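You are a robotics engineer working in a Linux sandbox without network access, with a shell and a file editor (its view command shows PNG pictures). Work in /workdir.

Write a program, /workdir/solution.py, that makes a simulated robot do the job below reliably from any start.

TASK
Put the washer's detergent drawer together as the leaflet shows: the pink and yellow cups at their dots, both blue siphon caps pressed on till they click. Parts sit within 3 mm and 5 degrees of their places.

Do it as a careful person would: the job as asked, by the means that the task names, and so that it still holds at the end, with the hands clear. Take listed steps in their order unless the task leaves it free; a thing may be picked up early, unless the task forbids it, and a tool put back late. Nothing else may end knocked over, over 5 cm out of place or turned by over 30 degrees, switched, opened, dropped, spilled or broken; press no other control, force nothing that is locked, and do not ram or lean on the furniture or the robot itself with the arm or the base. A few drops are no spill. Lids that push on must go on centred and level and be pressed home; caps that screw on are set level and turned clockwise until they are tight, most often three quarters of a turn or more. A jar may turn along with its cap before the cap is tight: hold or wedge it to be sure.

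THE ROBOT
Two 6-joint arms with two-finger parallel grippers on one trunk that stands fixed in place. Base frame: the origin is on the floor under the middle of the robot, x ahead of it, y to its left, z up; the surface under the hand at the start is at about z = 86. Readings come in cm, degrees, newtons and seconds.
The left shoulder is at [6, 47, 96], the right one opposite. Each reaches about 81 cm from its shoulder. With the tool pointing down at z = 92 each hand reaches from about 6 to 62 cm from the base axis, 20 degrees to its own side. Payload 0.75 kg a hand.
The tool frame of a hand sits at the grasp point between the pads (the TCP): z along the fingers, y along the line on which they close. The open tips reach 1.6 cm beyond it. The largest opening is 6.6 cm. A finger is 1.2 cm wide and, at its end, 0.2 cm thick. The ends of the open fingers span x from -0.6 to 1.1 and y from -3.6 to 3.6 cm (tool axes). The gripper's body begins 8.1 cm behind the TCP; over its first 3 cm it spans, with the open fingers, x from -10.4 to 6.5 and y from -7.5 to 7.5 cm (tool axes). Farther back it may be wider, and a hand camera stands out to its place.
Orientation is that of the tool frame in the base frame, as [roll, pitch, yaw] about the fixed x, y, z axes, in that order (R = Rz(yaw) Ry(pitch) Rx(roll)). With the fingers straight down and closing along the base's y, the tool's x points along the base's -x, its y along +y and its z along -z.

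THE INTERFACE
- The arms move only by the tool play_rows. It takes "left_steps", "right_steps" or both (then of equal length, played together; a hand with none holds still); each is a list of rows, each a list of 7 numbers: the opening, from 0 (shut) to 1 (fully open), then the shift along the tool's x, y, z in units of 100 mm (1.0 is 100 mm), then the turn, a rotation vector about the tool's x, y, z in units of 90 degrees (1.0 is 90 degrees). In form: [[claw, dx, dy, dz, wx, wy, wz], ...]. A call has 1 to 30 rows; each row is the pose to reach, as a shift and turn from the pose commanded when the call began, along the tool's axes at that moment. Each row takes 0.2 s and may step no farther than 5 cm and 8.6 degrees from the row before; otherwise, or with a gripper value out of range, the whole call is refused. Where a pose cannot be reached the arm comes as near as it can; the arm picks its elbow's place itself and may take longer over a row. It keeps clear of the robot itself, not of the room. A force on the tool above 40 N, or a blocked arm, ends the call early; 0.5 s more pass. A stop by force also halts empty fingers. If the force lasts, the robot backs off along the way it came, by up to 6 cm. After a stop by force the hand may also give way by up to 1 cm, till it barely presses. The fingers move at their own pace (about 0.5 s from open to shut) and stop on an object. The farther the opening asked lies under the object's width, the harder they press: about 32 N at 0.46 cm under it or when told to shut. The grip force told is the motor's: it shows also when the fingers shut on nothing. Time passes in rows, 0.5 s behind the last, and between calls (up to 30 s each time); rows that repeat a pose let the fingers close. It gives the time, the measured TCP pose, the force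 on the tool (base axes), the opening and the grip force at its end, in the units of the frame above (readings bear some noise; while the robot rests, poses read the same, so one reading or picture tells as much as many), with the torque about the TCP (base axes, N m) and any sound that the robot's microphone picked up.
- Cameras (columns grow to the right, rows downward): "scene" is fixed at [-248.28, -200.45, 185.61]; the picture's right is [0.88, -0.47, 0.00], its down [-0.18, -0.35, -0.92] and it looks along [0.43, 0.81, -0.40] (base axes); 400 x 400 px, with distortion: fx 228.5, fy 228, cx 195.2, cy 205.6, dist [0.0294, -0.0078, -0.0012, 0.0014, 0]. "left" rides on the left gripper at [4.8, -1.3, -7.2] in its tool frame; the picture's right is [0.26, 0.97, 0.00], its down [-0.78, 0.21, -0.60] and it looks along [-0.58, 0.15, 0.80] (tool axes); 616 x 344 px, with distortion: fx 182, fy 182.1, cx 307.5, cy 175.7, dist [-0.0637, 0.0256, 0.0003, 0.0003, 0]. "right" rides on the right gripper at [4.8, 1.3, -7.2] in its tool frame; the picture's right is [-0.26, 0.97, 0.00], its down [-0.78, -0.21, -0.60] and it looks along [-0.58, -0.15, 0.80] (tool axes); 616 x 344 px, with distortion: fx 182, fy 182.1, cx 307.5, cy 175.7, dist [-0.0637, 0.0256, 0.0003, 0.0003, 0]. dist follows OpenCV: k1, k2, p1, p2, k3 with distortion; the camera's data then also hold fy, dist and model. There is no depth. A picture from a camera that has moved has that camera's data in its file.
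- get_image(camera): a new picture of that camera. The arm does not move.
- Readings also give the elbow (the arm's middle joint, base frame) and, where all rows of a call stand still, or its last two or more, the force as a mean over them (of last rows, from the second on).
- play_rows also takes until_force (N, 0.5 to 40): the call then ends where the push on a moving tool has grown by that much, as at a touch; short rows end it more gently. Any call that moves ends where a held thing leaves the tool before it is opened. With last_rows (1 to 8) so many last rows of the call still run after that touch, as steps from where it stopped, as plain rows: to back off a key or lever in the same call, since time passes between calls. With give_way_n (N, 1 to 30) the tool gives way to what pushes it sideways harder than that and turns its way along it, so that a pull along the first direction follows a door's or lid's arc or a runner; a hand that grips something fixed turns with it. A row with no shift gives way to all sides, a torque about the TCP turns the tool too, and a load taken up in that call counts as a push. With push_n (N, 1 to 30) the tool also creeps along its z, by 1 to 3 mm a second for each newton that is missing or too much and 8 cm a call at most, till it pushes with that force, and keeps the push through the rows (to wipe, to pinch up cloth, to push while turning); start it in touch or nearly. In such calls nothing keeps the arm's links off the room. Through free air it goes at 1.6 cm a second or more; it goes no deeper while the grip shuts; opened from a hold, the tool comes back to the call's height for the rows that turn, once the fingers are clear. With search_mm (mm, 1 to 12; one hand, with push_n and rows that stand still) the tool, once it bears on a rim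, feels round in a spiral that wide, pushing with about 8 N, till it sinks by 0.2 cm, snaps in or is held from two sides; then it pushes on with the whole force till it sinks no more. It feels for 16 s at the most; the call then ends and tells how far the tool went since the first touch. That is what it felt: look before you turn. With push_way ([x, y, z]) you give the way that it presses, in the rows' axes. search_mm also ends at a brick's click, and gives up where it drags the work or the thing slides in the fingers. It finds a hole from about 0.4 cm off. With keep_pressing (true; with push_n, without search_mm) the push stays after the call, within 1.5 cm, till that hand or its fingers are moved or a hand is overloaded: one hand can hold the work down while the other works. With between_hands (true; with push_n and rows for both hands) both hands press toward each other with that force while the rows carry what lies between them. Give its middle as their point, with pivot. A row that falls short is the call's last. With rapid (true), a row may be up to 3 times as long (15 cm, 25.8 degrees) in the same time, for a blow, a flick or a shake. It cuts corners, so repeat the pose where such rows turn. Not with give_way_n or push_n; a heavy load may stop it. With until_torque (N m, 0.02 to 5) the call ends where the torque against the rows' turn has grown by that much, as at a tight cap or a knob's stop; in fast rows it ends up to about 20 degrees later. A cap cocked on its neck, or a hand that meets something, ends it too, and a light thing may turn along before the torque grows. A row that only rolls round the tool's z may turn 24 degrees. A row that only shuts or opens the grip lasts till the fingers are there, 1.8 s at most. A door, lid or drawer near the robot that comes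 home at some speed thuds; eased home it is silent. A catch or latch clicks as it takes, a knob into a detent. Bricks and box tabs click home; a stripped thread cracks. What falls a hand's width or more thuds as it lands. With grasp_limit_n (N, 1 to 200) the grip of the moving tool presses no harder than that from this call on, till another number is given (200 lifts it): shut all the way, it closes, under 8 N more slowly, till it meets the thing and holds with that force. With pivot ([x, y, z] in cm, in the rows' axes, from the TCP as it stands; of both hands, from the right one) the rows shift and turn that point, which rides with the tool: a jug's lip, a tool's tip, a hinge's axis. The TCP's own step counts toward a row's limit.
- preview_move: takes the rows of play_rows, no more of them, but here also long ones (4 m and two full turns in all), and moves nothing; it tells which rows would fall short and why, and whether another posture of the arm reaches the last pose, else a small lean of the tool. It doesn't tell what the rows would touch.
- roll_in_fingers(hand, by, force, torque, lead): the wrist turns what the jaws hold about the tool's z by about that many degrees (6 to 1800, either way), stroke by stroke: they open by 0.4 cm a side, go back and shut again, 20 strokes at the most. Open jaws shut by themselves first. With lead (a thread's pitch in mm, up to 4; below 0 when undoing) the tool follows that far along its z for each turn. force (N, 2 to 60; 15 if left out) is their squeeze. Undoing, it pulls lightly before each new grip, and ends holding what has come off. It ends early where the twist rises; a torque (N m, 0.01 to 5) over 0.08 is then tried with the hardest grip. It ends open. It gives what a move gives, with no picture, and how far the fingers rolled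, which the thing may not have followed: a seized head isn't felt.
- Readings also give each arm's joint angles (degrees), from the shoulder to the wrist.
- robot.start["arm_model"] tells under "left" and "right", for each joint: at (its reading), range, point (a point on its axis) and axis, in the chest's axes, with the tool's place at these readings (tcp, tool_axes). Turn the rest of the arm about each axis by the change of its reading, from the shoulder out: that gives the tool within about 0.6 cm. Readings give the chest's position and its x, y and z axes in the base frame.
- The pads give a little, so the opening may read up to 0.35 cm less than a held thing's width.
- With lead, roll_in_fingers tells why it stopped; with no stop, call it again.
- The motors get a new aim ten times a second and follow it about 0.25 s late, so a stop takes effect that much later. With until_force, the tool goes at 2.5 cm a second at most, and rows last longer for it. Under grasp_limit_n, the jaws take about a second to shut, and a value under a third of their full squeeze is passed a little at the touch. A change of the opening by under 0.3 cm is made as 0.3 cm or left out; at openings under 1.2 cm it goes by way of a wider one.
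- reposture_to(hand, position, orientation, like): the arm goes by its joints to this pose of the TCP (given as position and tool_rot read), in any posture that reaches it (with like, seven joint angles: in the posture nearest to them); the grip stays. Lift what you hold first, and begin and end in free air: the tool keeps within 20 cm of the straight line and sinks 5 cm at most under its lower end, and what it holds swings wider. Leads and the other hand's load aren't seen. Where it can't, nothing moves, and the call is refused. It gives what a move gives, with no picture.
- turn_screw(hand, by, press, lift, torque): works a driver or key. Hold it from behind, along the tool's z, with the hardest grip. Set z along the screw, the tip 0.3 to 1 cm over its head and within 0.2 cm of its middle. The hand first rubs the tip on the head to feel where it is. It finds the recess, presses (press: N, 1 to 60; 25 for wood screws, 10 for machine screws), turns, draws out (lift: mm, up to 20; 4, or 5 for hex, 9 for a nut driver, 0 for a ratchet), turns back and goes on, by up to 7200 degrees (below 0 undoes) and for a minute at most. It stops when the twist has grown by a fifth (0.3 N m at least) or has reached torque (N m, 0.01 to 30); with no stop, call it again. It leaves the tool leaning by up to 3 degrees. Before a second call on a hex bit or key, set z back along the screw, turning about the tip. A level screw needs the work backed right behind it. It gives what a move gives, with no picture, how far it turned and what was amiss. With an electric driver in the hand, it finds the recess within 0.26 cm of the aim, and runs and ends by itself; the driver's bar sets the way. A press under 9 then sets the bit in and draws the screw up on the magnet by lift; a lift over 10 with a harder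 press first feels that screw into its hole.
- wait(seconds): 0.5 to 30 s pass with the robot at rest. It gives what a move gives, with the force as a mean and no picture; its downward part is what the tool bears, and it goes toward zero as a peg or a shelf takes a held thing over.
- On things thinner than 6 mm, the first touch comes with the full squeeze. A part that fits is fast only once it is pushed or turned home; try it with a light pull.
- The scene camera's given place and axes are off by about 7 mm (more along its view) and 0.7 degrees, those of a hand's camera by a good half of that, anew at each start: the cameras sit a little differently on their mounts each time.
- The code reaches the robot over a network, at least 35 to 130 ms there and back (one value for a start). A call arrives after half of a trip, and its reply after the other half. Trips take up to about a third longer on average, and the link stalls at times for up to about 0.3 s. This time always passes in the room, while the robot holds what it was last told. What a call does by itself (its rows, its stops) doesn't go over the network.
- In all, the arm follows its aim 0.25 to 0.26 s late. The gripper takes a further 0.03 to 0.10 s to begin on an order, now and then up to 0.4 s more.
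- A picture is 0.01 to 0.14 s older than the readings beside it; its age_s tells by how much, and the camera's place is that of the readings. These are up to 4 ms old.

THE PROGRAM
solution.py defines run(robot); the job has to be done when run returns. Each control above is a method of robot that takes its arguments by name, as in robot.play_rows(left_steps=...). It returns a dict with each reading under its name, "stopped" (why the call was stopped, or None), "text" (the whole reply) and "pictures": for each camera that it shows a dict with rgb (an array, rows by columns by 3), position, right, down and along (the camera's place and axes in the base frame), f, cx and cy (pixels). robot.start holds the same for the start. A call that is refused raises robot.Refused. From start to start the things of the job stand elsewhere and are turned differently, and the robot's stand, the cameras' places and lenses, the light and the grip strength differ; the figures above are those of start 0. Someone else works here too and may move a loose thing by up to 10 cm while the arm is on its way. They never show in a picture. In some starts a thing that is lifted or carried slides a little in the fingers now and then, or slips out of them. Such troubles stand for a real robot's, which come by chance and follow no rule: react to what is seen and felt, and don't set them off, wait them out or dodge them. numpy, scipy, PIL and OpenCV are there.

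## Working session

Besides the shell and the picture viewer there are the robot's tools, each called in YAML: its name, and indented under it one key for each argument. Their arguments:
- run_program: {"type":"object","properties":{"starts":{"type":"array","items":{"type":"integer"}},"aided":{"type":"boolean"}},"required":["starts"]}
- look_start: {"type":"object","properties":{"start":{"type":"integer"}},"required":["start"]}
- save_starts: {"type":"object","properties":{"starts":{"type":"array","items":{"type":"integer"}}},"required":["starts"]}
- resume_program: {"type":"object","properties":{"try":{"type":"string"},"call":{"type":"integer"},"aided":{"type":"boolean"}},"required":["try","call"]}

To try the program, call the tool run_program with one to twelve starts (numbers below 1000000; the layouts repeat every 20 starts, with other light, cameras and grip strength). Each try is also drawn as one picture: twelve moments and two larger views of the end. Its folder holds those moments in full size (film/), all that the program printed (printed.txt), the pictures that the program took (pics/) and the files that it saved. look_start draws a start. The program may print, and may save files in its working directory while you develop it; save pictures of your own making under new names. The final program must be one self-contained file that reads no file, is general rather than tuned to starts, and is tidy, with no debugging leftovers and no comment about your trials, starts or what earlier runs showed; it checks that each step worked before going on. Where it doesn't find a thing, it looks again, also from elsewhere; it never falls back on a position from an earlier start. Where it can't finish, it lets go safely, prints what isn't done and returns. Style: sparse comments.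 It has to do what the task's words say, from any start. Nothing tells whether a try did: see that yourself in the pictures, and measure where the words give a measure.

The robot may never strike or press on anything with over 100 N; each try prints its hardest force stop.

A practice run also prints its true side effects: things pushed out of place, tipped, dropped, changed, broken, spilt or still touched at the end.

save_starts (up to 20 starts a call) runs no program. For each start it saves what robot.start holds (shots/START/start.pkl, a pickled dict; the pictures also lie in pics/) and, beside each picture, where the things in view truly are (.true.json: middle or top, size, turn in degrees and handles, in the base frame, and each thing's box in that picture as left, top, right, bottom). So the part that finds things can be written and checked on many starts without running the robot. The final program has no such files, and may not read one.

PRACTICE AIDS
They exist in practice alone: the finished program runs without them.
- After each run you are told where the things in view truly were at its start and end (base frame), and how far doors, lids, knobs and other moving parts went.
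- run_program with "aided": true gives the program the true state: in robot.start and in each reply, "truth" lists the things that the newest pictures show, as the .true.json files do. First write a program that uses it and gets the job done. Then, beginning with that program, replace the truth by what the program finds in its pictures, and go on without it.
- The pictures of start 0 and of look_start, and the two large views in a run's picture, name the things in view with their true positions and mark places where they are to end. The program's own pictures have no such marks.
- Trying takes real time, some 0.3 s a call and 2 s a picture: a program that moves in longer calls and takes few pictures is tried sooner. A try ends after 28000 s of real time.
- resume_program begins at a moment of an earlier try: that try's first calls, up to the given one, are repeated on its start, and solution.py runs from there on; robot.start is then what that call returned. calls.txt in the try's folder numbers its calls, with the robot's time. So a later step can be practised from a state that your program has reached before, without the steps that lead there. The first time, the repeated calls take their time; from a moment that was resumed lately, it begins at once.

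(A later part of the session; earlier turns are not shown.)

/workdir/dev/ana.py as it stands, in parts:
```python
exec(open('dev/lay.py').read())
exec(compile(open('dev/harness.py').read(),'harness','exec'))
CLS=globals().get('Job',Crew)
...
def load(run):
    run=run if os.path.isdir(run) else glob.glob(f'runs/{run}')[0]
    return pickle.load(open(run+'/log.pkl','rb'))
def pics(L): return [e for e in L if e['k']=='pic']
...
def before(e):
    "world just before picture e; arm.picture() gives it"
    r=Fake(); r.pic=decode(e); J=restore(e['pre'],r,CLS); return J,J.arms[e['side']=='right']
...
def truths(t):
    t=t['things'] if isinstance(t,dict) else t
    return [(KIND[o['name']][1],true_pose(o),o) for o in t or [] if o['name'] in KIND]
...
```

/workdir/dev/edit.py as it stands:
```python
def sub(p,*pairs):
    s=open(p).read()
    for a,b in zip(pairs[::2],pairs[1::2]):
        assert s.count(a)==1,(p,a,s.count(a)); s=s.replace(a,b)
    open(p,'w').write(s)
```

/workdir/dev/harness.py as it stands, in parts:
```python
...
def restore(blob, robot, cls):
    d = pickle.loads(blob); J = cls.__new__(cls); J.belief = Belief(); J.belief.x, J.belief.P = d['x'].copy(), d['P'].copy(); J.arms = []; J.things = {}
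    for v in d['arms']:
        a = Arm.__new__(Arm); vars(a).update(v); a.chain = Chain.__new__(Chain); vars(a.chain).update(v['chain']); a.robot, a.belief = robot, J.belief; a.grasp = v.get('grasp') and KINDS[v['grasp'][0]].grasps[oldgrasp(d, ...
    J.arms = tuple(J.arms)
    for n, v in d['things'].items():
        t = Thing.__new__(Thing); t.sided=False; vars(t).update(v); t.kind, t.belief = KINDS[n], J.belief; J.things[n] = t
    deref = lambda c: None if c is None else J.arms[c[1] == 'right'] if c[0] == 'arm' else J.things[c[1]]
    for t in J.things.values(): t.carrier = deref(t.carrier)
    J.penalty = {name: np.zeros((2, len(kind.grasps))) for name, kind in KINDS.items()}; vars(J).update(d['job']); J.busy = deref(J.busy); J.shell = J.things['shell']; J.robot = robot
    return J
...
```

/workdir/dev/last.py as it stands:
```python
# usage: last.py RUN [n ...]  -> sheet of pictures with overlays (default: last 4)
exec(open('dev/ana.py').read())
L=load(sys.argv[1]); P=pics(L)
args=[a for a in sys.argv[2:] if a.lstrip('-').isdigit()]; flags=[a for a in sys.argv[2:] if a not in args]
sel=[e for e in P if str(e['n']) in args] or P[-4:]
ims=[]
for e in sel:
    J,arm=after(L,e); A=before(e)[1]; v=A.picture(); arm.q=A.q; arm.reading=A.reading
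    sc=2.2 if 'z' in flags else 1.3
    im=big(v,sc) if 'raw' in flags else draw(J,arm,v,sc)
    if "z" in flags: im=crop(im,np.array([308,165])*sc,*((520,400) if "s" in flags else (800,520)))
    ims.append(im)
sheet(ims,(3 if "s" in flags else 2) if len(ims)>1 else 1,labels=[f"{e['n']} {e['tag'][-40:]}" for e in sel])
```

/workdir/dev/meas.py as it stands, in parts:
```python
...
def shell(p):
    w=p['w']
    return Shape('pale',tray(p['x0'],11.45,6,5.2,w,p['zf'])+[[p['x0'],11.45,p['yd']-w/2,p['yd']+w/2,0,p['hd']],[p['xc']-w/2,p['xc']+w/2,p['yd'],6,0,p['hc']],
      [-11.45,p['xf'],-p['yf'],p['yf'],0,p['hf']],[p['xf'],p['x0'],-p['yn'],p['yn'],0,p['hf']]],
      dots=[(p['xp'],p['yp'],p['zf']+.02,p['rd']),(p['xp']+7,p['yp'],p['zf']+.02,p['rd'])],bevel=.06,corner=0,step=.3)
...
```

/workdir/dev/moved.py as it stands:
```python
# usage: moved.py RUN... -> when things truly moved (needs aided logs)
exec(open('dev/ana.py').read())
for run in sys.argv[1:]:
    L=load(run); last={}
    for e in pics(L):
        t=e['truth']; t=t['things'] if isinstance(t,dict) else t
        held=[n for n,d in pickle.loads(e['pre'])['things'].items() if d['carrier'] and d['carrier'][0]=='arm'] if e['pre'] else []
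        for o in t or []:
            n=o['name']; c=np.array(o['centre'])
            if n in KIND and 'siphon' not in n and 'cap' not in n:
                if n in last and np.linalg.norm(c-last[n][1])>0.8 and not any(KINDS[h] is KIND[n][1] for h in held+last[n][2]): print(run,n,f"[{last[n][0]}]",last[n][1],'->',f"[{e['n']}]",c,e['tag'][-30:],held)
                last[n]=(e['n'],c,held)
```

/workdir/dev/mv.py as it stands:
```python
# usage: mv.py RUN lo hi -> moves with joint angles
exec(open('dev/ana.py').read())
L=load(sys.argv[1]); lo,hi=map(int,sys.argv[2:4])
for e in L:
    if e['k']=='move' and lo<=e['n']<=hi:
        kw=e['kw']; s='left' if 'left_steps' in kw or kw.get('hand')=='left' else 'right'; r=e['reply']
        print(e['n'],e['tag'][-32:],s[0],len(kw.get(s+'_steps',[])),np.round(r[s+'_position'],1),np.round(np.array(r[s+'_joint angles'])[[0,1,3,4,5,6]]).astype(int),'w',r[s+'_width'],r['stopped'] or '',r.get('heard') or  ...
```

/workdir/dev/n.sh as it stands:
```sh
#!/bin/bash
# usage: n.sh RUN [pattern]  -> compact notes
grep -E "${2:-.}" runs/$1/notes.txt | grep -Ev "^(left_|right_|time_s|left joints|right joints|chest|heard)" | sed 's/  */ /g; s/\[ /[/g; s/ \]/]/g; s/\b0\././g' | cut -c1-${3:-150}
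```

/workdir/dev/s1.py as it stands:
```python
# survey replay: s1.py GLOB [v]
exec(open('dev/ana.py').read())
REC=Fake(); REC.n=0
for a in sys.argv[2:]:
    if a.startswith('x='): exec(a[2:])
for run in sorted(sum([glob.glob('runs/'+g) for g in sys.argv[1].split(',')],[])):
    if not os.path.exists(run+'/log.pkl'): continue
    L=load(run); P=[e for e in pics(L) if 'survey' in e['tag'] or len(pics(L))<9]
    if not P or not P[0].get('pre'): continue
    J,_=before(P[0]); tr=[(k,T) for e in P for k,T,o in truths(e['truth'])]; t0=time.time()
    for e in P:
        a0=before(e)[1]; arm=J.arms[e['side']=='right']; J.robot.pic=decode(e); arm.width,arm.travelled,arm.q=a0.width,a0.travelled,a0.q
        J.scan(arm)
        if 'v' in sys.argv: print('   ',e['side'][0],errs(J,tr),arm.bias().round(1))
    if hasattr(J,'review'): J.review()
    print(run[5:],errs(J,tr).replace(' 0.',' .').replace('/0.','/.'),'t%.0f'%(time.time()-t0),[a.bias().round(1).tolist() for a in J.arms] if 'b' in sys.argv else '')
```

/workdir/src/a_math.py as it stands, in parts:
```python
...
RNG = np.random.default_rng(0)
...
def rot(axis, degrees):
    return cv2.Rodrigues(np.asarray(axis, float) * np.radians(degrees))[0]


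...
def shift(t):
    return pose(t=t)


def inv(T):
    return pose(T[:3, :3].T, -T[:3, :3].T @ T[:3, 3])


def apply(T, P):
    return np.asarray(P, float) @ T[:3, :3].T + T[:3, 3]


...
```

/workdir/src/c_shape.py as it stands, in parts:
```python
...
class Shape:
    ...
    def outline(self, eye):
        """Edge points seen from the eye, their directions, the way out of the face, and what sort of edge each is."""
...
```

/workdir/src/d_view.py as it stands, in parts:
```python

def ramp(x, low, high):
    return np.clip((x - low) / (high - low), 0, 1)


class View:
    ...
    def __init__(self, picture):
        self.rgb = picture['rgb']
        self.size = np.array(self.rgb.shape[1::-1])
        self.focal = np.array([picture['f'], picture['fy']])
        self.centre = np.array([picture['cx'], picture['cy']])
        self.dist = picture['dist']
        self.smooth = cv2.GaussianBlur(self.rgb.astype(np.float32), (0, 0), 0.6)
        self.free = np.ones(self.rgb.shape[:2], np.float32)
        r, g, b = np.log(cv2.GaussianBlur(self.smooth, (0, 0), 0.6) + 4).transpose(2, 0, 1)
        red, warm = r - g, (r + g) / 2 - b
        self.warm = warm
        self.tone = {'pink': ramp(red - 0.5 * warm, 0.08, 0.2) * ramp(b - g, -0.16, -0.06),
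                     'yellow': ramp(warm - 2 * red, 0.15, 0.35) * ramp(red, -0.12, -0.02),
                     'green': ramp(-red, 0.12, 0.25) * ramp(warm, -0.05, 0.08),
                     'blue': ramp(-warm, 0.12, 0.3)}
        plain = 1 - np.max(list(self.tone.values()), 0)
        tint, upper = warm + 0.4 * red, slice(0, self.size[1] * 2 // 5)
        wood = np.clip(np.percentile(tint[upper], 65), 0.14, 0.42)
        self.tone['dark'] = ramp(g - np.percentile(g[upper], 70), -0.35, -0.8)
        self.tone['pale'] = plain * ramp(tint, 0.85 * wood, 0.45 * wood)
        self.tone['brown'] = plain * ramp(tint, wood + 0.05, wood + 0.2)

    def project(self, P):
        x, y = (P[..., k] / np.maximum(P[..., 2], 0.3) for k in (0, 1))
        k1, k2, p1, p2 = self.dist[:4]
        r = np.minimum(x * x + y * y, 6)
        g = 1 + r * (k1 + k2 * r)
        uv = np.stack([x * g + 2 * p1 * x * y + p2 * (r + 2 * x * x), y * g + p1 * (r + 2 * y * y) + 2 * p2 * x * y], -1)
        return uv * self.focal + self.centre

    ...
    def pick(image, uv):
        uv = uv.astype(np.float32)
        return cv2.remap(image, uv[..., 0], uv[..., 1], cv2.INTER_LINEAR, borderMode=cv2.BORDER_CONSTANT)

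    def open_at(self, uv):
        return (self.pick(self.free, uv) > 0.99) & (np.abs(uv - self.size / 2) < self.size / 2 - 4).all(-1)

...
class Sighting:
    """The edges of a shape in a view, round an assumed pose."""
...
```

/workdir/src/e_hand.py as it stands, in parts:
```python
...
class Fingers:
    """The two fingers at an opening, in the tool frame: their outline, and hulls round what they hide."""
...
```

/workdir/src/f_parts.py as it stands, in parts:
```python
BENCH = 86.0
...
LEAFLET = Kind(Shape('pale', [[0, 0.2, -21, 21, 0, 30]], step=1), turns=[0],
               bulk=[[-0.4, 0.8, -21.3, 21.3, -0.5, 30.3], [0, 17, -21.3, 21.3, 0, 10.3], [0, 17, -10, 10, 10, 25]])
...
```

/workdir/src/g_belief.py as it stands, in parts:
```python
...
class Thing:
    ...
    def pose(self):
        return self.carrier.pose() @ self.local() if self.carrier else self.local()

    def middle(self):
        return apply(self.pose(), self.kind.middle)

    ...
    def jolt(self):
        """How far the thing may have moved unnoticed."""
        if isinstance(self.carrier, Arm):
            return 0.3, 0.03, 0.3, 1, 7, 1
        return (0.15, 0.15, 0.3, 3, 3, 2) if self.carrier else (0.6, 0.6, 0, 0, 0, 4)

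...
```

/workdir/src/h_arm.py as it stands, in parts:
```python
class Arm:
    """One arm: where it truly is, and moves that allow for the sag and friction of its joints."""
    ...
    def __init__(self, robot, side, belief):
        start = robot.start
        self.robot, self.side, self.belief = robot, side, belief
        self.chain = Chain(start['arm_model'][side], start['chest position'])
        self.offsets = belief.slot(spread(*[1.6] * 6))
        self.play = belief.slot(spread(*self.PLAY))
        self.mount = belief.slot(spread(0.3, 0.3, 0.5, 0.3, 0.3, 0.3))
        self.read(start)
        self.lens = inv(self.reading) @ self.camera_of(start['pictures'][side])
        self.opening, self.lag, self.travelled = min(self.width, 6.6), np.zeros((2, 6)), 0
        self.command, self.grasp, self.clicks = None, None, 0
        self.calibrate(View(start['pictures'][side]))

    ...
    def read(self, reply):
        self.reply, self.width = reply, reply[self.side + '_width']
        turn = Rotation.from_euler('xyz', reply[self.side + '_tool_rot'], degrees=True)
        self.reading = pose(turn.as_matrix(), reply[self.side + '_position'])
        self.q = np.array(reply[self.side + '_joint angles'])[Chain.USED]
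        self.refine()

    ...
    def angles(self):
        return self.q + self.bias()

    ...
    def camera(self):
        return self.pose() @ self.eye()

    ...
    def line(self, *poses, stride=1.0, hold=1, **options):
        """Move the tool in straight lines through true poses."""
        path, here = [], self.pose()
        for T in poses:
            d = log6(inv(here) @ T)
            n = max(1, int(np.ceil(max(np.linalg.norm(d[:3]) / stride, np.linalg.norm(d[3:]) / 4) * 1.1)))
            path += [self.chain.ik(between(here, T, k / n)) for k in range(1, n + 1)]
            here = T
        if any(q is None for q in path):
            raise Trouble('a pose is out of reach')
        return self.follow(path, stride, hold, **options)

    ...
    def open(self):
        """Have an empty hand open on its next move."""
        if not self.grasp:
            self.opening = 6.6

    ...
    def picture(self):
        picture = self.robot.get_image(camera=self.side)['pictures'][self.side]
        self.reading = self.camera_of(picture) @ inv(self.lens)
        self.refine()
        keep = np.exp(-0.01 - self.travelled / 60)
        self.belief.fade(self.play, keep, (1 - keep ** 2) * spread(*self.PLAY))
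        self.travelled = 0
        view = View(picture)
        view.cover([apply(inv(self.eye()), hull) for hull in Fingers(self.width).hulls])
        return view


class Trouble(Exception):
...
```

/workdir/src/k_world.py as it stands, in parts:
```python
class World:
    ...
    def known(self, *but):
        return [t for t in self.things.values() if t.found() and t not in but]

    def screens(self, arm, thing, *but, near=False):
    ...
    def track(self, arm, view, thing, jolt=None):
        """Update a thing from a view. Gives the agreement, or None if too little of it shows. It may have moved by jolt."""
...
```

View /workdir/dev/v2.png

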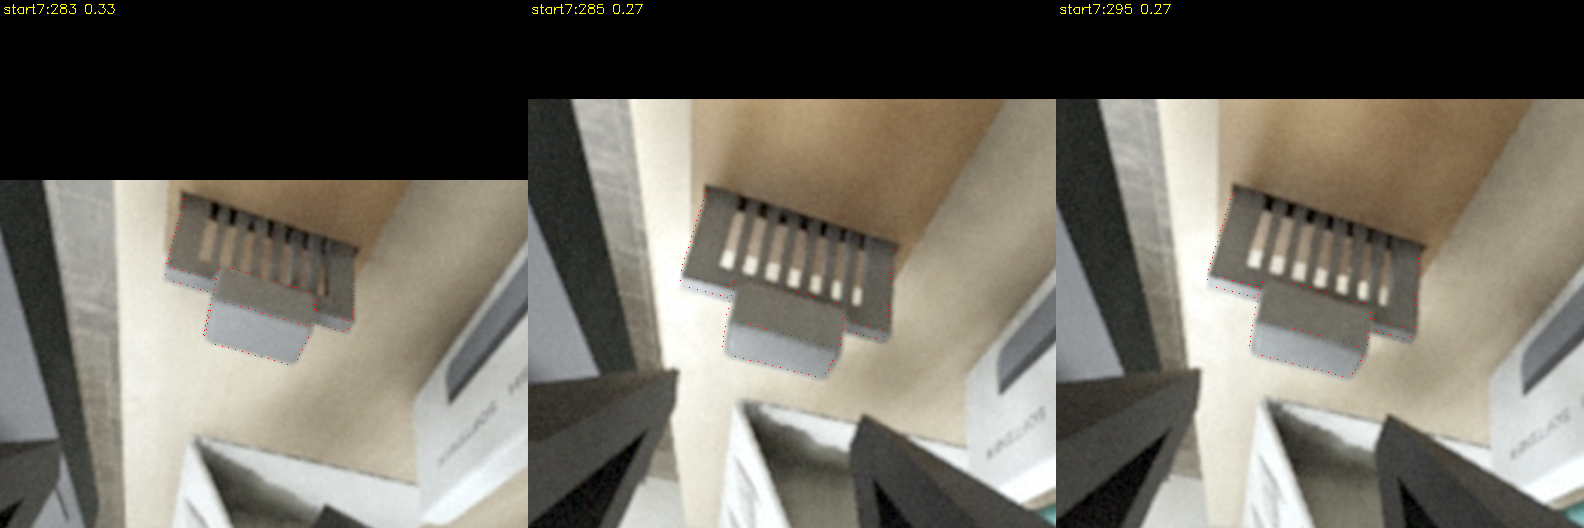

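View /workdir/dev/v.png

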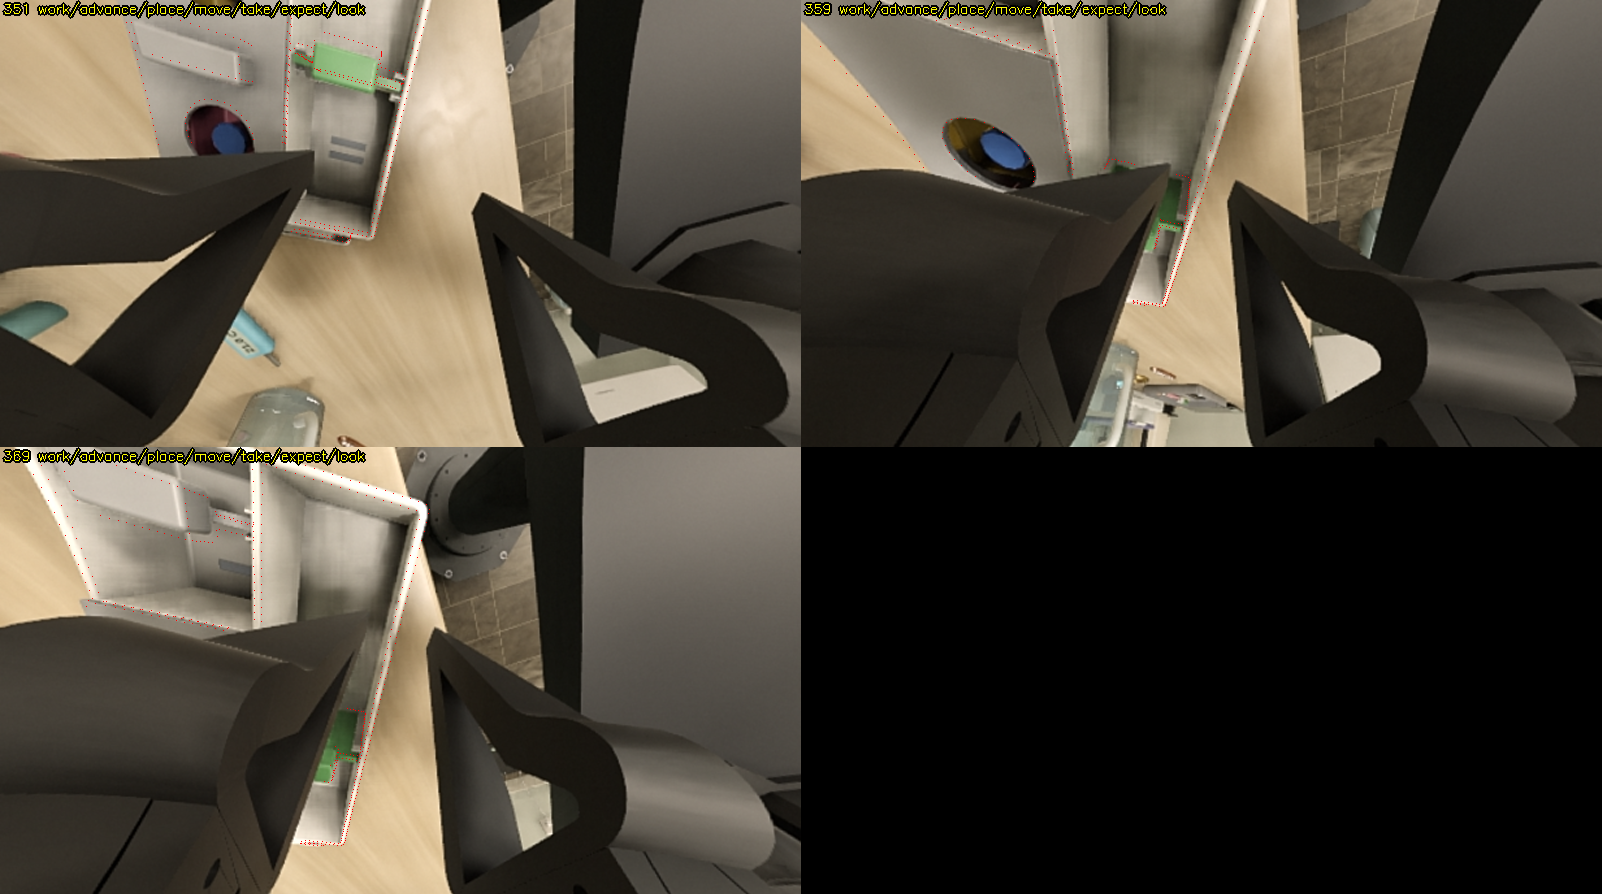

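```bash
cd /workdir; export OMP_NUM_THREADS=1; python3 dev/mv.py 016_start12 396 414 | cut -c1-120; dev/n.sh 016_start12 "look|GO" 110 | awk -F'[][]' '$2>394 && $2<405'; python3 dev/last.py 016_start12 406 408 413 z s; cp dev/v.png dev/v2.png; python3 dev/last.py 016_start8 314 316 z s; python3 -c "
import cv2,numpy as np
a,b=cv2.imread('dev/v2.png'),cv2.imread('dev/v.png'); w=max(a.shape[1],b.shape[1]); cv2.imwrite('dev/v.png',np.vstack([np.pad(x,((0,0),(0,w-x.shape[1]),(0,0))) for x in (a,b)]))"
```

```text
396 ance/place/move/lift/line/follow r 5 [ 43.4 -11.   96.2] [ 45  37  54  -2  92 -36] w 1.35  
398 fit_in/carry/hover/travel/follow r 23 [ 37.5  -3.2 100.6] [  55   38   42   -1   96 -133] w 1.35  
401 xpr>/insert/go/steer/line/follow r 5 [37.1 -3.3 98.7] [  56   33   56   -4   85 -132] w 1.35  
403 xpr>/insert/go/steer/line/follow r 2 [37.1 -3.5 98.5] [  56   33   57   -5   84 -131] w 1.35  
405 xpr>/insert/go/steer/line/follow r 2 [37.2 -3.2 99.2] [  56   33   55   -5   85 -132] w 1.35  
407 t/<genexpr>/go/steer/line/follow r 4 [37.2 -3.3 99. ] [  56   32   57   -5   83 -132] w 1.35  
409 enexpr>/insert/steer/line/follow r 2 [37.1 -3.3 99.3] [  56   32   57   -4   84 -132] w 1.35  
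410 xpr>/insert/go/steer/line/follow r 9 [39.  -2.9 99.3] [  52   46   30    3  103 -136] w 1.35  
412 xpr>/insert/go/steer/line/follow r 3 [38.9 -2.9 98.8] [  52   47   31    3  103 -136] w 1.35  
414 fit_in/carry/hover/travel/follow r 2 [ 38.   -3.2 100.5] [  53   45   31    2  105 -135] w 1.35  
[397] look ['place', 'move'] panel .59 [.05 -.14 .02 -1.7 -.62 -.27]
[399] look ['fit_in', 'expect'] shell .66 [.11 -.06 -.29 .24 -.2 .76]
[400] look ['move', 'fit_in'] shell .66 [-.01 .01 -.02 .08 -.11 .03] panel .54 [-. .01 .01 -.12 .01 -.15]
[402] look ['insert', 'go'] shell .62 [-.1 -.03 .13 -.18 .03 -.07] panel .46 [-. . .01 -.11 .01 -.08]
[402] GO panel [5.72 -1. 1.] miss [.14 . -.08] [.34 -.21 .13] F .60
[404] look ['insert', 'go'] shell .62 [-.02 -.02 .01 -.06 .05 -.07] panel .45 [-. . .01 -.06 -.01 -.05]
[404] GO panel [5.72 -1. 1.] miss [-.05 -.02 -.34] [.17 .08 -.31] F -1.00
```

View /workdir/dev/v.png

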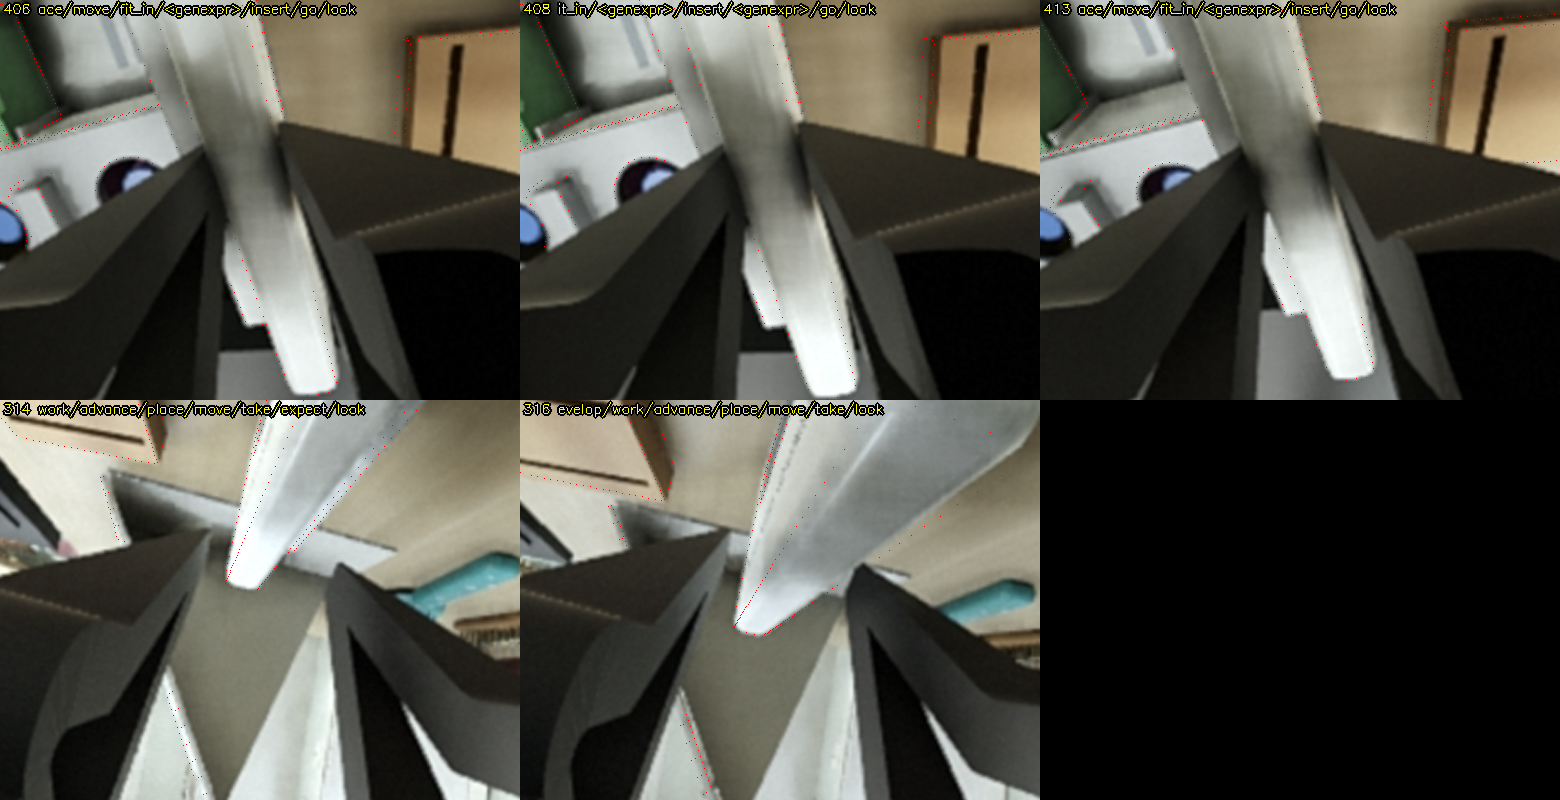

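```bash
cd /workdir; export OMP_NUM_THREADS=1
grep -h -A2 "GO panel \[5 -1 1\]" runs/01[456]*/notes.txt | grep "GO panel" | sed 's/  */ /g; s/\b0\././g' | cut -c1-62 | paste - - | head -20; grep -h "GO panel \[ 5. *-1" runs/01[456]*/notes.txt | head -2; cat > dev/t2.py <<'E'
exec(open('dev/ana.py').read())
R=[]
for run in sys.argv[1:]:
    L=load(run); out={'left':[],'right':[]}
    for e in pics(L)[:6]:
        J,A=before(e); v=A.picture()
        r,g,b=np.log(v.smooth+4).transpose(2,0,1)
        G=np.mgrid[34:50:1.,-20:40:1.,86:87].reshape(3,-1).T
        C=apply(inv(A.camera()),G); uv=v.project(C); ok=v.open_at(uv[None])[0]&(C[:,2]>3)
        out[e['side']].append([np.median(v.pick(x,uv[ok][None])) for x in (r-g,g-b)]+[ok.sum()])
    for s,o in out.items(): R.append(np.median(o,0)); print(run[4:],s[0],np.array(o).T[:2].round(2).tolist(),int(R[-1][2]))
print(np.mean(R,0),np.std(R,0))
E
python3 dev/t2.py 016_start{2,4,7,8,9,10,11,12} 015_start{0,1,3,6} | sed 's/\b0\././g' | paste - -
```

```text
[286] GO panel [ 5 -1  1] miss [-0.05  0.18 -0.1   1.44  0.14  0.4 ] F [ 0.3 -1.1  0.3]
[443] GO panel [ 5 -1  1] miss [ 0.04  0.24 -0.02] [0.26 0.   0.14] F 0.50
start2 l [[.08, .08, .08], [.2, .21, .21]] 805	start2 r [[.12, .12, .12], [.24, .25, .24]] 900
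start4 l [[.07, .08, .08], [.2, .21, .19]] 814	start4 r [[.09, .08, .09], [.15, .14, .16]] 860
start7 l [[.04, .03, .03], [.12, .04, .13]] 806	start7 r [[.08, .04, .09], [.09, .06, .08]] 905
start8 l [[.02, .01, .01], [.11, .09, .11]] 817	start8 r [[.01, .01, .02], [.04, .03, .05]] 872
start9 l [[.09, .05, .08], [.21, .13, .21]] 783	start9 r [[.09, .07, .08], [.12, .09, .12]] 875
start10 l [[.06, .06, .08], [.12, .08, .16]] 827	start10 r [[.16, .09, .14], [.22, .1, .16]] 893
start11 l [[.08, .08, .08], [.18, .18, .19]] 820	start11 r [[.09, .04, .09], [.17, .1, .17]] 885
start12 l [[.13, .13, .14], [.24, .24, .24]] 790	start12 r [[.05, .05, .05], [.18, .17, .17]] 795
start0 l [[.12, .12, .12], [.2, .2, .2]] 810	start0 r [[.09, .08, .08], [.18, .18, .17]] 920
start1 l [[-.0, -.0, -.0], [.06, .07, .08]] 789	start1 r [[.04, .04, .04], [.08, .06, .08]] 881
start3 l [[.11, .09, .12], [.25, .19, .27]] 803	start3 r [[.04, .04, .04], [.11, .12, .12]] 913
start6 l [[.14, .14, .14], [.23, .24, .24]] 810	start6 r [[.11, .05, .11], [.2, .1, .2]] 899
[  .078   .16  844.667] [ .039  .058 45.358]	
```

```bash
cd /workdir; export OMP_NUM_THREADS=1; cat dev/edit.py; cp -r src /tmp/src_016; (python3 dev/s1.py '01[56]*' > /tmp/s1_old.txt 2>&1 &  python3 dev/replay.py 016_start{4,7,8,9,12} > /tmp/rp_old.txt 2>&1; wait); cut -c1-200 /tmp/s1_old.txt; cat /tmp/rp_old.txt
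```

```text
def sub(p,*pairs):
    s=open(p).read()
    for a,b in zip(pairs[::2],pairs[1::2]):
        assert s.count(a)==1,(p,a,s.count(a)); s=s.replace(a,b)
    open(p,'w').write(s)
015_start0  pin .51/.8 yel .59/.7 cap1 .97/.4 cap2 .83/.2 gat .53/.2 blo .78/.2 str .63/.3 lea .84/.9 she .53/.8 pan .45/.4 cov .74/.4 t18 
015_start1  pin .57/.5 yel .58/.6 cap1 .93/.7 cap2 .92/.7 gat .56/.6 blo .67/.8 str .63/.7 lea .86/1.0 she .54/.5 pan .73/.6 cov .80/.7 t13 
015_start2  pin .55/.7 yel .57/.5 cap1 .82/.3 cap2 .82/.3 gat .56/.3 blo .75/.2 str .51/.3 lea .81/.2 she .55/.8 pan .59/.4 cov .73/.3 t19 
015_start3  pin .50/2.4 yel .55/2.3 cap1 .86/1.8 cap2 .82/2.0 gat .55/1.8 blo .71/1.8 str .45/1.7 lea .83/1.7 she .53/2.3 pan .70/1.9 cov .77/1.9 t16 
015_start4  pin .61/1.3 yel .60/1.0 cap1 .80/.8 cap2 .71/.6 gat .60/.6 blo .65/.5 str .52/.5 lea .80/.8 she .53/.8 pan .58/.6 cov .80/.6 t20 
015_start6  pin .53/.1 yel .55/.2 cap1 .77/.3 cap2 .71/.2 gat .45/.5 blo .66/.3 str .42/.4 lea .81/.2 she .53/.2 pan .60/.3 cov .67/.2 t21 
016_start10  pin .53/.5 yel .55/.6 cap1 .96/.7 cap2 .84/.7 gat .54/.7 blo .60/.8 str .62/.8 lea .82/.9 she .50/.7 pan .66/.7 cov .70/.8 t16 
016_start11  pin .63/.7 yel .60/.7 cap1 .89/.8 cap2 .83/1.0 gat .59/.9 blo .69/.9 str .45/1.0 lea .83/1.2 she .51/1.0 pan .62/1.0 cov .75/1.2 t10 
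016_start12  pin .64/1.8 yel .60/1.5 cap1 .87/1.4 cap2 .80/1.2 gat .45/1.1 blo .73/1.3 str .45/1.1 lea .82/1.2 she .50/1.3 pan .59/1.2 cov .74/1.2 t13 
016_start2  pin .56/.8 yel .56/.6 cap1 .82/.4 cap2 .81/.3 gat .51/.3 blo .74/.2 str .56/.2 lea .81/.3 she .55/.8 pan .57/.4 cov .74/.3 t17 
016_start4  pin .62/1.3 yel .59/1.0 cap1 .84/.7 cap2 .84/.8 gat .56/.6 blo .65/.6 str .56/.6 lea .81/.9 she .53/.9 pan .56/.6 cov .80/.6 t20 
016_start7  pin .60/.5 yel .54/.3 cap1 .82/.4 cap2 .82/.4 gat .54/.3 blo .54/.3 str .66/.3 lea .72/.4 she .53/.4 pan .60/.3 cov .68/.3 t22 
016_start8  pin .60/.7 yel .72/.7 cap1 .86/.9 cap2 .83/.9 gat .55/.9 blo .55/1.0 str .54/1.0 lea .78/1.1 she .55/.9 pan .69/.9 cov .77/1.1 t12 
016_start9  pin .73/1.5 yel .67/1.5 cap1 .86/1.5 cap2 .85/1.5 gat .51/1.5 blo .70/1.6 str .68/1.5 lea .86/1.5 she .55/1.6 pan .72/1.5 cov .70/1.5 t12 
('cap', 'air') 48 [ 0.    0.   -0.03  0.    0.    0.49] [0.   0.   0.16 0.   0.   1.11]
('cap', 'touch') 43 [ 0.01  0.05 -0.15 -0.07 -0.04  0.81] [0.11 0.13 0.11 0.14 0.08 1.59]
('cov', 'air') 7 [0.   0.   0.07 0.   0.   0.66] [0.   0.   0.07 0.   0.   0.24]
('cov', 'free') 5 [0.14 0.01 0.11 0.14 0.02 0.25] [0.12 0.1  0.06 0.08 0.1  0.35]
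('cov', 'touch') 32 [0.08 0.01 0.12 0.16 0.01 0.47] [0.15 0.15 0.08 0.09 0.14 0.23]
('gat', 'air') 6 [0.   0.   0.04 0.   0.   0.46] [0.   0.   0.08 0.   0.   0.92]
('gat', 'free') 6 [-0.05  0.1  -0.06 -0.16  0.05  0.7 ] [0.13 0.18 0.1  0.16 0.03 0.75]
('gat', 'touch') 34 [-0.08  0.08 -0.02 -0.18 -0.02  0.41] [0.2  0.14 0.15 0.17 0.14 0.81]
('pan', 'air') 9 [0.   0.   0.   0.   0.   1.02] [0.   0.   0.07 0.   0.   1.68]
('pan', 'free') 7 [-0.21  0.03  0.02  0.02 -0.09  0.8 ] [8.49 2.19 0.23 2.2  8.5  0.65]
('pan', 'touch') 46 [-0.09 -0.05 -0.09  0.1   0.07  0.95] [7.64 1.96 0.22 1.98 7.65 1.12]
('pin', 'air') 5 [0.   0.   0.02 0.   0.   0.87] [0.   0.   0.03 0.   0.   0.17]
('pin', 'free') 5 [ 0.01  0.06 -0.01 -0.06  0.01  0.59] [0.05 0.06 0.05 0.06 0.05 0.12]
('pin', 'touch') 29 [ 0.    0.02 -0.01 -0.02  0.    0.52] [0.05 0.07 0.06 0.07 0.05 0.74]
('str', 'air') 5 [0.   0.   0.02 0.   0.   0.79] [0.   0.   0.07 0.   0.   0.95]
('str', 'free') 7 [-0.01 -0.01 -0.01  0.02 -0.02  0.46] [0.08 0.14 0.09 0.12 0.09 0.7 ]
('str', 'touch') 72 [-0.03  0.01  0.03  0.02  0.04  0.95] [0.08 0.14 0.13 0.14 0.08 0.91]
('yel', 'air') 5 [ 0.    0.   -0.02  0.    0.    0.74] [0.   0.   0.05 0.   0.   0.34]
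('yel', 'free') 5 [-0.02  0.1   0.01 -0.1  -0.03  0.48] [0.04 0.04 0.04 0.05 0.03 0.24]
('yel', 'touch') 27 [ 0.01  0.04 -0.   -0.02 -0.    0.53] [0.04 0.05 0.05 0.06 0.04 0.44]
cap/bench 0.81>0.56 cap/hand 0.77>0.41 cap/seat 0.73>0.60 cov/bench 0.61>0.48 cov/hand 0.62>0.44 cov/seat 0.57>0.52 gat/bench 0.59>0.32 gat/hand 0.61>0.38 gat/seat 0.58>0.43 pan/bench 0.52>0.37 pan/hand 0.54>0.22 pan/seat 0.57>0.50 pin/bench 0.58>0.49 pin/hand 0.52>0.45 pin/seat 0.48>0.34 she/bench 0.52>0.30 str/bench 0.53>0.34 str/hand 0.47>0.36 str/seat 0.52>0.47 yel/bench 0.65>0.56 yel/hand 0.52>0.37 yel/seat 0.48>0.32
```

```bash
cd /workdir; export OMP_NUM_THREADS=1; cat > /tmp/e1.py <<'E'
exec(open('dev/edit.py').read())
s=open('src/d_view.py').read()
a=s.index("        red, warm = r - g, (r + g) / 2 - b"); b=s.index("    def project(self, P):")
s=s[:a]+'''        self.red, self.warm = r - g, (r + g) / 2 - b
        self.tone = {'dark': ramp(g - np.percentile(g[:self.size[1] * 2 // 5], 70), -0.35, -0.8)}

    def bench_colour(self, camera):
        """How red and how warm the wood of the bench looks; nothing if little of it shows."""
        C = apply(inv(camera), np.mgrid[30:50, -20:60, BENCH:BENCH + 1].reshape(3, -1).T)
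        uv = self.project(C)[None]
        shown = self.open_at(uv)[0] & (C[:, 2] > 3) & (self.pick(self.smooth.max(2), uv)[0] < 235)
        samples = np.array([self.pick(image, uv)[0][shown] for image in (self.red, self.warm)])
        count = shown.sum()
        return [np.median(samples[:, np.argsort(samples[1])[count // 2:count * 17 // 20]], 1)] if count > 200 else []

    def balance(self, wood):
        """Sort the pixels by colour, with the camera's cast taken from the wood."""
        red, warm = self.red - wood[0] + WOOD[0], self.warm - wood[1] + WOOD[1]
        hues = {'pink': ramp(red - 0.5 * warm, 0.08, 0.2) * ramp(red / 2 - warm, -0.16, -0.06),
                'yellow': ramp(warm - 2 * red, 0.15, 0.35) * ramp(red, -0.12, -0.02),
                'green': ramp(-red, 0.12, 0.25) * ramp(warm, -0.05, 0.08),
                'blue': ramp(-warm, 0.12, 0.3)}
        plain, tint = 1 - np.max(list(hues.values()), 0), warm - WOOD[1] + 0.4 * (red - WOOD[0])
        self.tone.update(hues, pale=plain * ramp(tint, -0.06, -0.15), brown=plain * ramp(tint, 0.04, 0.18))

'''+s[b:]
s=s.replace("def ramp(x, low, high):","WOOD = 0.09, 0.25\n\n\ndef ramp(x, low, high):")
s=s.replace("self.rgb = picture['rgb']","self.rgb = picture['rgb']")
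open('src/d_view.py','w').write(s)
sub('src/h_arm.py',"self.command, self.grasp, self.clicks = None, None, 0","self.command, self.grasp, self.clicks, self.wood = None, None, 0, []",
"for hull in Fingers(self.width).hulls])\n","for hull in Fingers(self.width).hulls])\n        self.wood += view.bench_colour(self.camera())\n        view.balance(np.median(self.wood or [WOOD], 0).tolist())\n",
"        if any(q is None for q in path):\n","        if any(q is None for q in path) or np.abs(np.diff([self.angles(), *path], axis=0)).max() > 60:\n")
sub('dev/harness.py',"a = Arm.__new__(Arm); vars(a)","a = Arm.__new__(Arm); a.wood = []; vars(a)")
E
python3 /tmp/e1.py; cat > dev/t3.py <<'E'
exec(open('dev/ana.py').read())
R=[]
for run in sys.argv[1:]:
    L=load(run); out={'left':[],'right':[]}
    for e in pics(L)[::3]:
        J,A=before(e); v=A.picture(); out[e['side']]+=A.wood[-1:]
    for s,o in out.items(): R.append(np.median(o,0)); print(run[9:],s[0],len(o),np.percentile(o,[10,50,90],axis=0).T.round(2).tolist())
print(np.mean(R,0),np.std(R,0))
E
python3 dev/t3.py 016_start{2,4,7,8,9,10,11,12} 015_start{0,1,3,6} | sed 's/\b0\././g' | paste - -
```

```text
2 l 32 [[.04, .07, .09], [.2, .24, .33]]	2 r 30 [[.12, .12, .17], [.3, .31, .39]]
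4 l 26 [[-.0, .06, .08], [.1, .19, .26]]	4 r 30 [[.02, .07, .08], [.08, .17, .19]]
7 l 36 [[.03, .04, .07], [.13, .16, .21]]	7 r 15 [[.09, .1, .11], [.21, .23, .26]]
8 l 29 [[-.04, .02, .03], [.01, .13, .16]]	8 r 21 [[.06, .08, .08], [.18, .22, .23]]
9 l 32 [[.03, .08, .1], [.13, .23, .28]]	9 r 22 [[.11, .14, .15], [.23, .3, .34]]
10 l 50 [[.07, .08, .09], [.2, .23, .24]]	10 r 6 [[.17, .17, .18], [.33, .35, .38]]
11 l 47 [[.07, .08, .09], [.21, .23, .27]]	11 r 3 [[.08, .1, .1], [.21, .24, .25]]
12 l 31 [[-.28, .13, .15], [.23, .32, .4]]	12 r 18 [[-.01, .06, .08], [.08, .23, .28]]
0 l 21 [[.1, .11, .14], [.23, .26, .29]]	0 r 3 [[.08, .09, .1], [.22, .22, .24]]
1 l 56 [[-.0, .06, .08], [.13, .23, .28]]	1 r 1 [[.11, .11, .11], [.26, .26, .26]]
3 l 30 [[.12, .13, .13], [.33, .34, .34]]	3 r 6 [[.11, .11, .11], [.3, .3, .31]]
6 l 25 [[.07, .14, .16], [.17, .32, .37]]	6 r 14 [[.1, .1, .11], [.25, .26, .27]]
[.094 .249] [.035 .055]	
```

```bash
cd /workdir; export OMP_NUM_THREADS=1; sed -i 's/np.mgrid\[30:50, -20:60/np.mgrid[34:50, -20:60/' src/d_view.py; (python3 dev/s1.py '01[56]*' > /tmp/s1_new.txt 2>&1 &  python3 dev/replay.py 016_start{4,7,8,9,12} > /tmp/rp_new.txt 2>&1; wait); cut -c1-200 /tmp/s1_new.txt; tail -1 /tmp/rp_new.txt
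cat > dev/g1.py <<'E'
# score distributions: things at their believed place vs displaced, in take/expect pictures
exec(open('dev/ana.py').read())
from collections import defaultdict
D=defaultdict(list)
for run in sys.argv[1:]:
    L=load(run); wood={'left':[],'right':[]}
    for e in pics(L):
        J,A=before(e); A.wood=wood[e['side']]; v=A.picture()
        if 'expect' not in e['tag']: continue
        tr=truths(e['truth']); x,P=J.belief.x.copy(),J.belief.P.copy()
        for t in J.known():
            if t.carrier: continue
            c=[o for k,T,o in tr if k is t.kind]
            if not c or min(np.linalg.norm((o['centre']-t.middle())[:2]) for o in c)>(2.5 if t.kind is not LEAFLET else 9): continue
            T=inv(A.camera())@t.pose(); n=Sighting(v,t.kind.shape,T,J.screens(A,t,near=True)).count; shown=n/len(t.kind.shape.outline(inv(T)[:3,3])[0])
            main=t.name in e['scores']
            if not main and (shown<0.5 or e['n']%3): continue
            base=t.base
            for neg in (0,1):
                if neg: t.base=shift(rot(Z,RNG.uniform(0,360))[:,0]*RNG.uniform(3,10))@base
                s=J.track(A,v,t,np.array(t.jolt())); J.belief.x,J.belief.P=x.copy(),P.copy(); t.base=base
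                if s is not None:
                    D[t.name[:3],main,neg].append(s)
                    if not neg and s<(.3 if main else .2): print(run[4:],e['n'],t.name,main,round(s,2),round(shown,2),'dist',round(np.linalg.norm(T[:3,3])))
for k in sorted(D):
    if not k[2]: print(k[:2],len(D[k]),np.percentile(D[k],[0,5,50]).round(2),'neg',np.percentile(D.get((*k[:2],1),[0]),[50,90,100]).round(2))
E
python3 dev/g1.py 016_start{4,7,8,9,12} 015_start1 | sed 's/\b0\././g' | paste - - 
```

```text
015_start0  pin .51/.7 yel .61/.6 cap1 .97/.3 cap2 .84/.1 gat .55/.2 blo .78/.3 str .65/.4 lea .84/.8 she .51/.5 pan .45/.3 cov .74/.5 t14 
015_start1  pin .59/.6 yel .58/.7 cap1 .93/.7 cap2 .93/.7 gat .58/.6 blo .68/.7 str .64/.6 lea .36/57.2 she .54/.5 pan .74/.6 cov .61/.7 t13 
015_start2  pin .62/.3 yel .58/.4 cap1 .82/.3 cap2 .81/.3 gat .51/.3 blo .74/.2 str .53/.4 lea .81/.3 she .52/.4 pan .61/.4 cov .74/.2 t15 
015_start3  pin .57/2.3 yel .55/2.1 cap1 .83/1.5 cap2 .86/1.7 gat .56/1.4 blo .84/1.4 str .45/1.3 lea .84/1.4 she .55/2.1 pan .68/1.5 cov .55/1.6 t18 
015_start4  pin .60/1.4 yel .63/1.1 cap1 .80/.8 cap2 .71/.7 gat .62/.6 blo .67/.6 str .53/.5 lea .80/.8 she .53/1.1 pan .58/.6 cov .79/.7 t16 
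015_start6  pin .55/.1 yel .56/.3 cap1 .77/.4 cap2 .83/.3 gat .53/.4 blo .67/.4 str .47/1.2 lea .81/.2 she .51/.3 pan .59/.3 cov .67/.3 t11 
016_start10  pin .56/.3 yel .63/.3 cap1 .87/.2 cap2 .84/.1 gat .58/.1 blo .63/.2 str .59/.1 lea .74/.3 she .50/.2 pan .66/.1 cov .77/.1 t9 
016_start11  pin .63/.7 yel .61/.7 cap1 .89/.8 cap2 .82/1.0 gat .51/.9 blo .69/.9 str .45/1.0 lea .83/1.2 she .52/1.0 pan .63/1.0 cov .75/1.2 t10 
016_start12  pin .60/5.6 yel .58/1.3 cap1 .86/1.1 cap2 .79/1.0 gat .62/.9 blo .74/1.1 str .45/1.0 lea .82/1.2 she .50/1.1 pan .58/1.0 cov .74/1.0 t15 
016_start2  pin .62/.2 yel .57/.3 cap1 .82/.3 cap2 .82/.3 gat .51/.3 blo .74/.3 str .58/.3 lea .80/.4 she .56/.4 pan .59/.4 cov .77/.2 t14 
016_start4  pin .61/1.1 yel .62/.7 cap1 .84/.5 cap2 .68/.4 gat .54/.3 blo .66/.4 str .56/.3 lea .80/.7 she .52/.4 pan .55/.3 cov .80/.3 t13 
016_start7  pin .60/1.0 yel .56/.7 cap1 .83/.8 cap2 .84/.8 gat .50/.8 blo .56/.8 str .45/.9 lea .74/.7 she .50/.8 pan .60/.7 cov .75/.8 t25 
016_start8  pin .60/.8 yel .72/.9 cap1 .86/1.0 cap2 .82/1.0 gat .50/1.1 blo .55/1.2 str .52/1.2 lea .76/1.2 she .53/1.1 pan .70/1.1 cov .77/1.2 t9 
016_start9  pin .72/1.2 yel .71/1.1 cap1 .86/1.1 cap2 .86/1.1 gat .57/1.1 blo .70/1.1 str .62/1.1 lea .78/1.0 she .59/1.2 pan .71/1.1 cov .72/1.1 t9 
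cap/bench 0.81>0.56 cap/hand 0.77>0.44 cap/seat 0.73>0.58 cov/bench 0.56>0.40 cov/hand 0.63>0.45 cov/seat 0.60>0.52 gat/bench 0.60>0.37 gat/hand 0.60>0.38 gat/seat 0.57>0.46 pan/bench 0.48>0.07 pan/hand 0.52>0.40 pan/seat 0.58>0.51 pin/bench 0.62>0.36 pin/hand 0.53>0.41 pin/seat 0.54>0.36 she/bench 0.53>0.17 str/bench 0.54>0.33 str/hand 0.47>0.38 str/seat 0.51>0.45 yel/bench 0.65>0.57 yel/hand 0.51>0.38 yel/seat 0.46>0.29Traceback (most recent call last):
  File "/workdir/dev/g1.py", line 21, in <module>
    s=J.track(A,v,t,np.array(t.jolt())); J.belief.x,J.belief.P=x.copy(),P.copy(); t.base=base
  File "/workdir/src/k_world.py", line 59, in track
    note('RECAL', thing.name)
    ~~~~^^^^^^^^^^^^^^^^^^^^^
  File "harness", line 51, in note
NameError: name 'REC' is not defined
```

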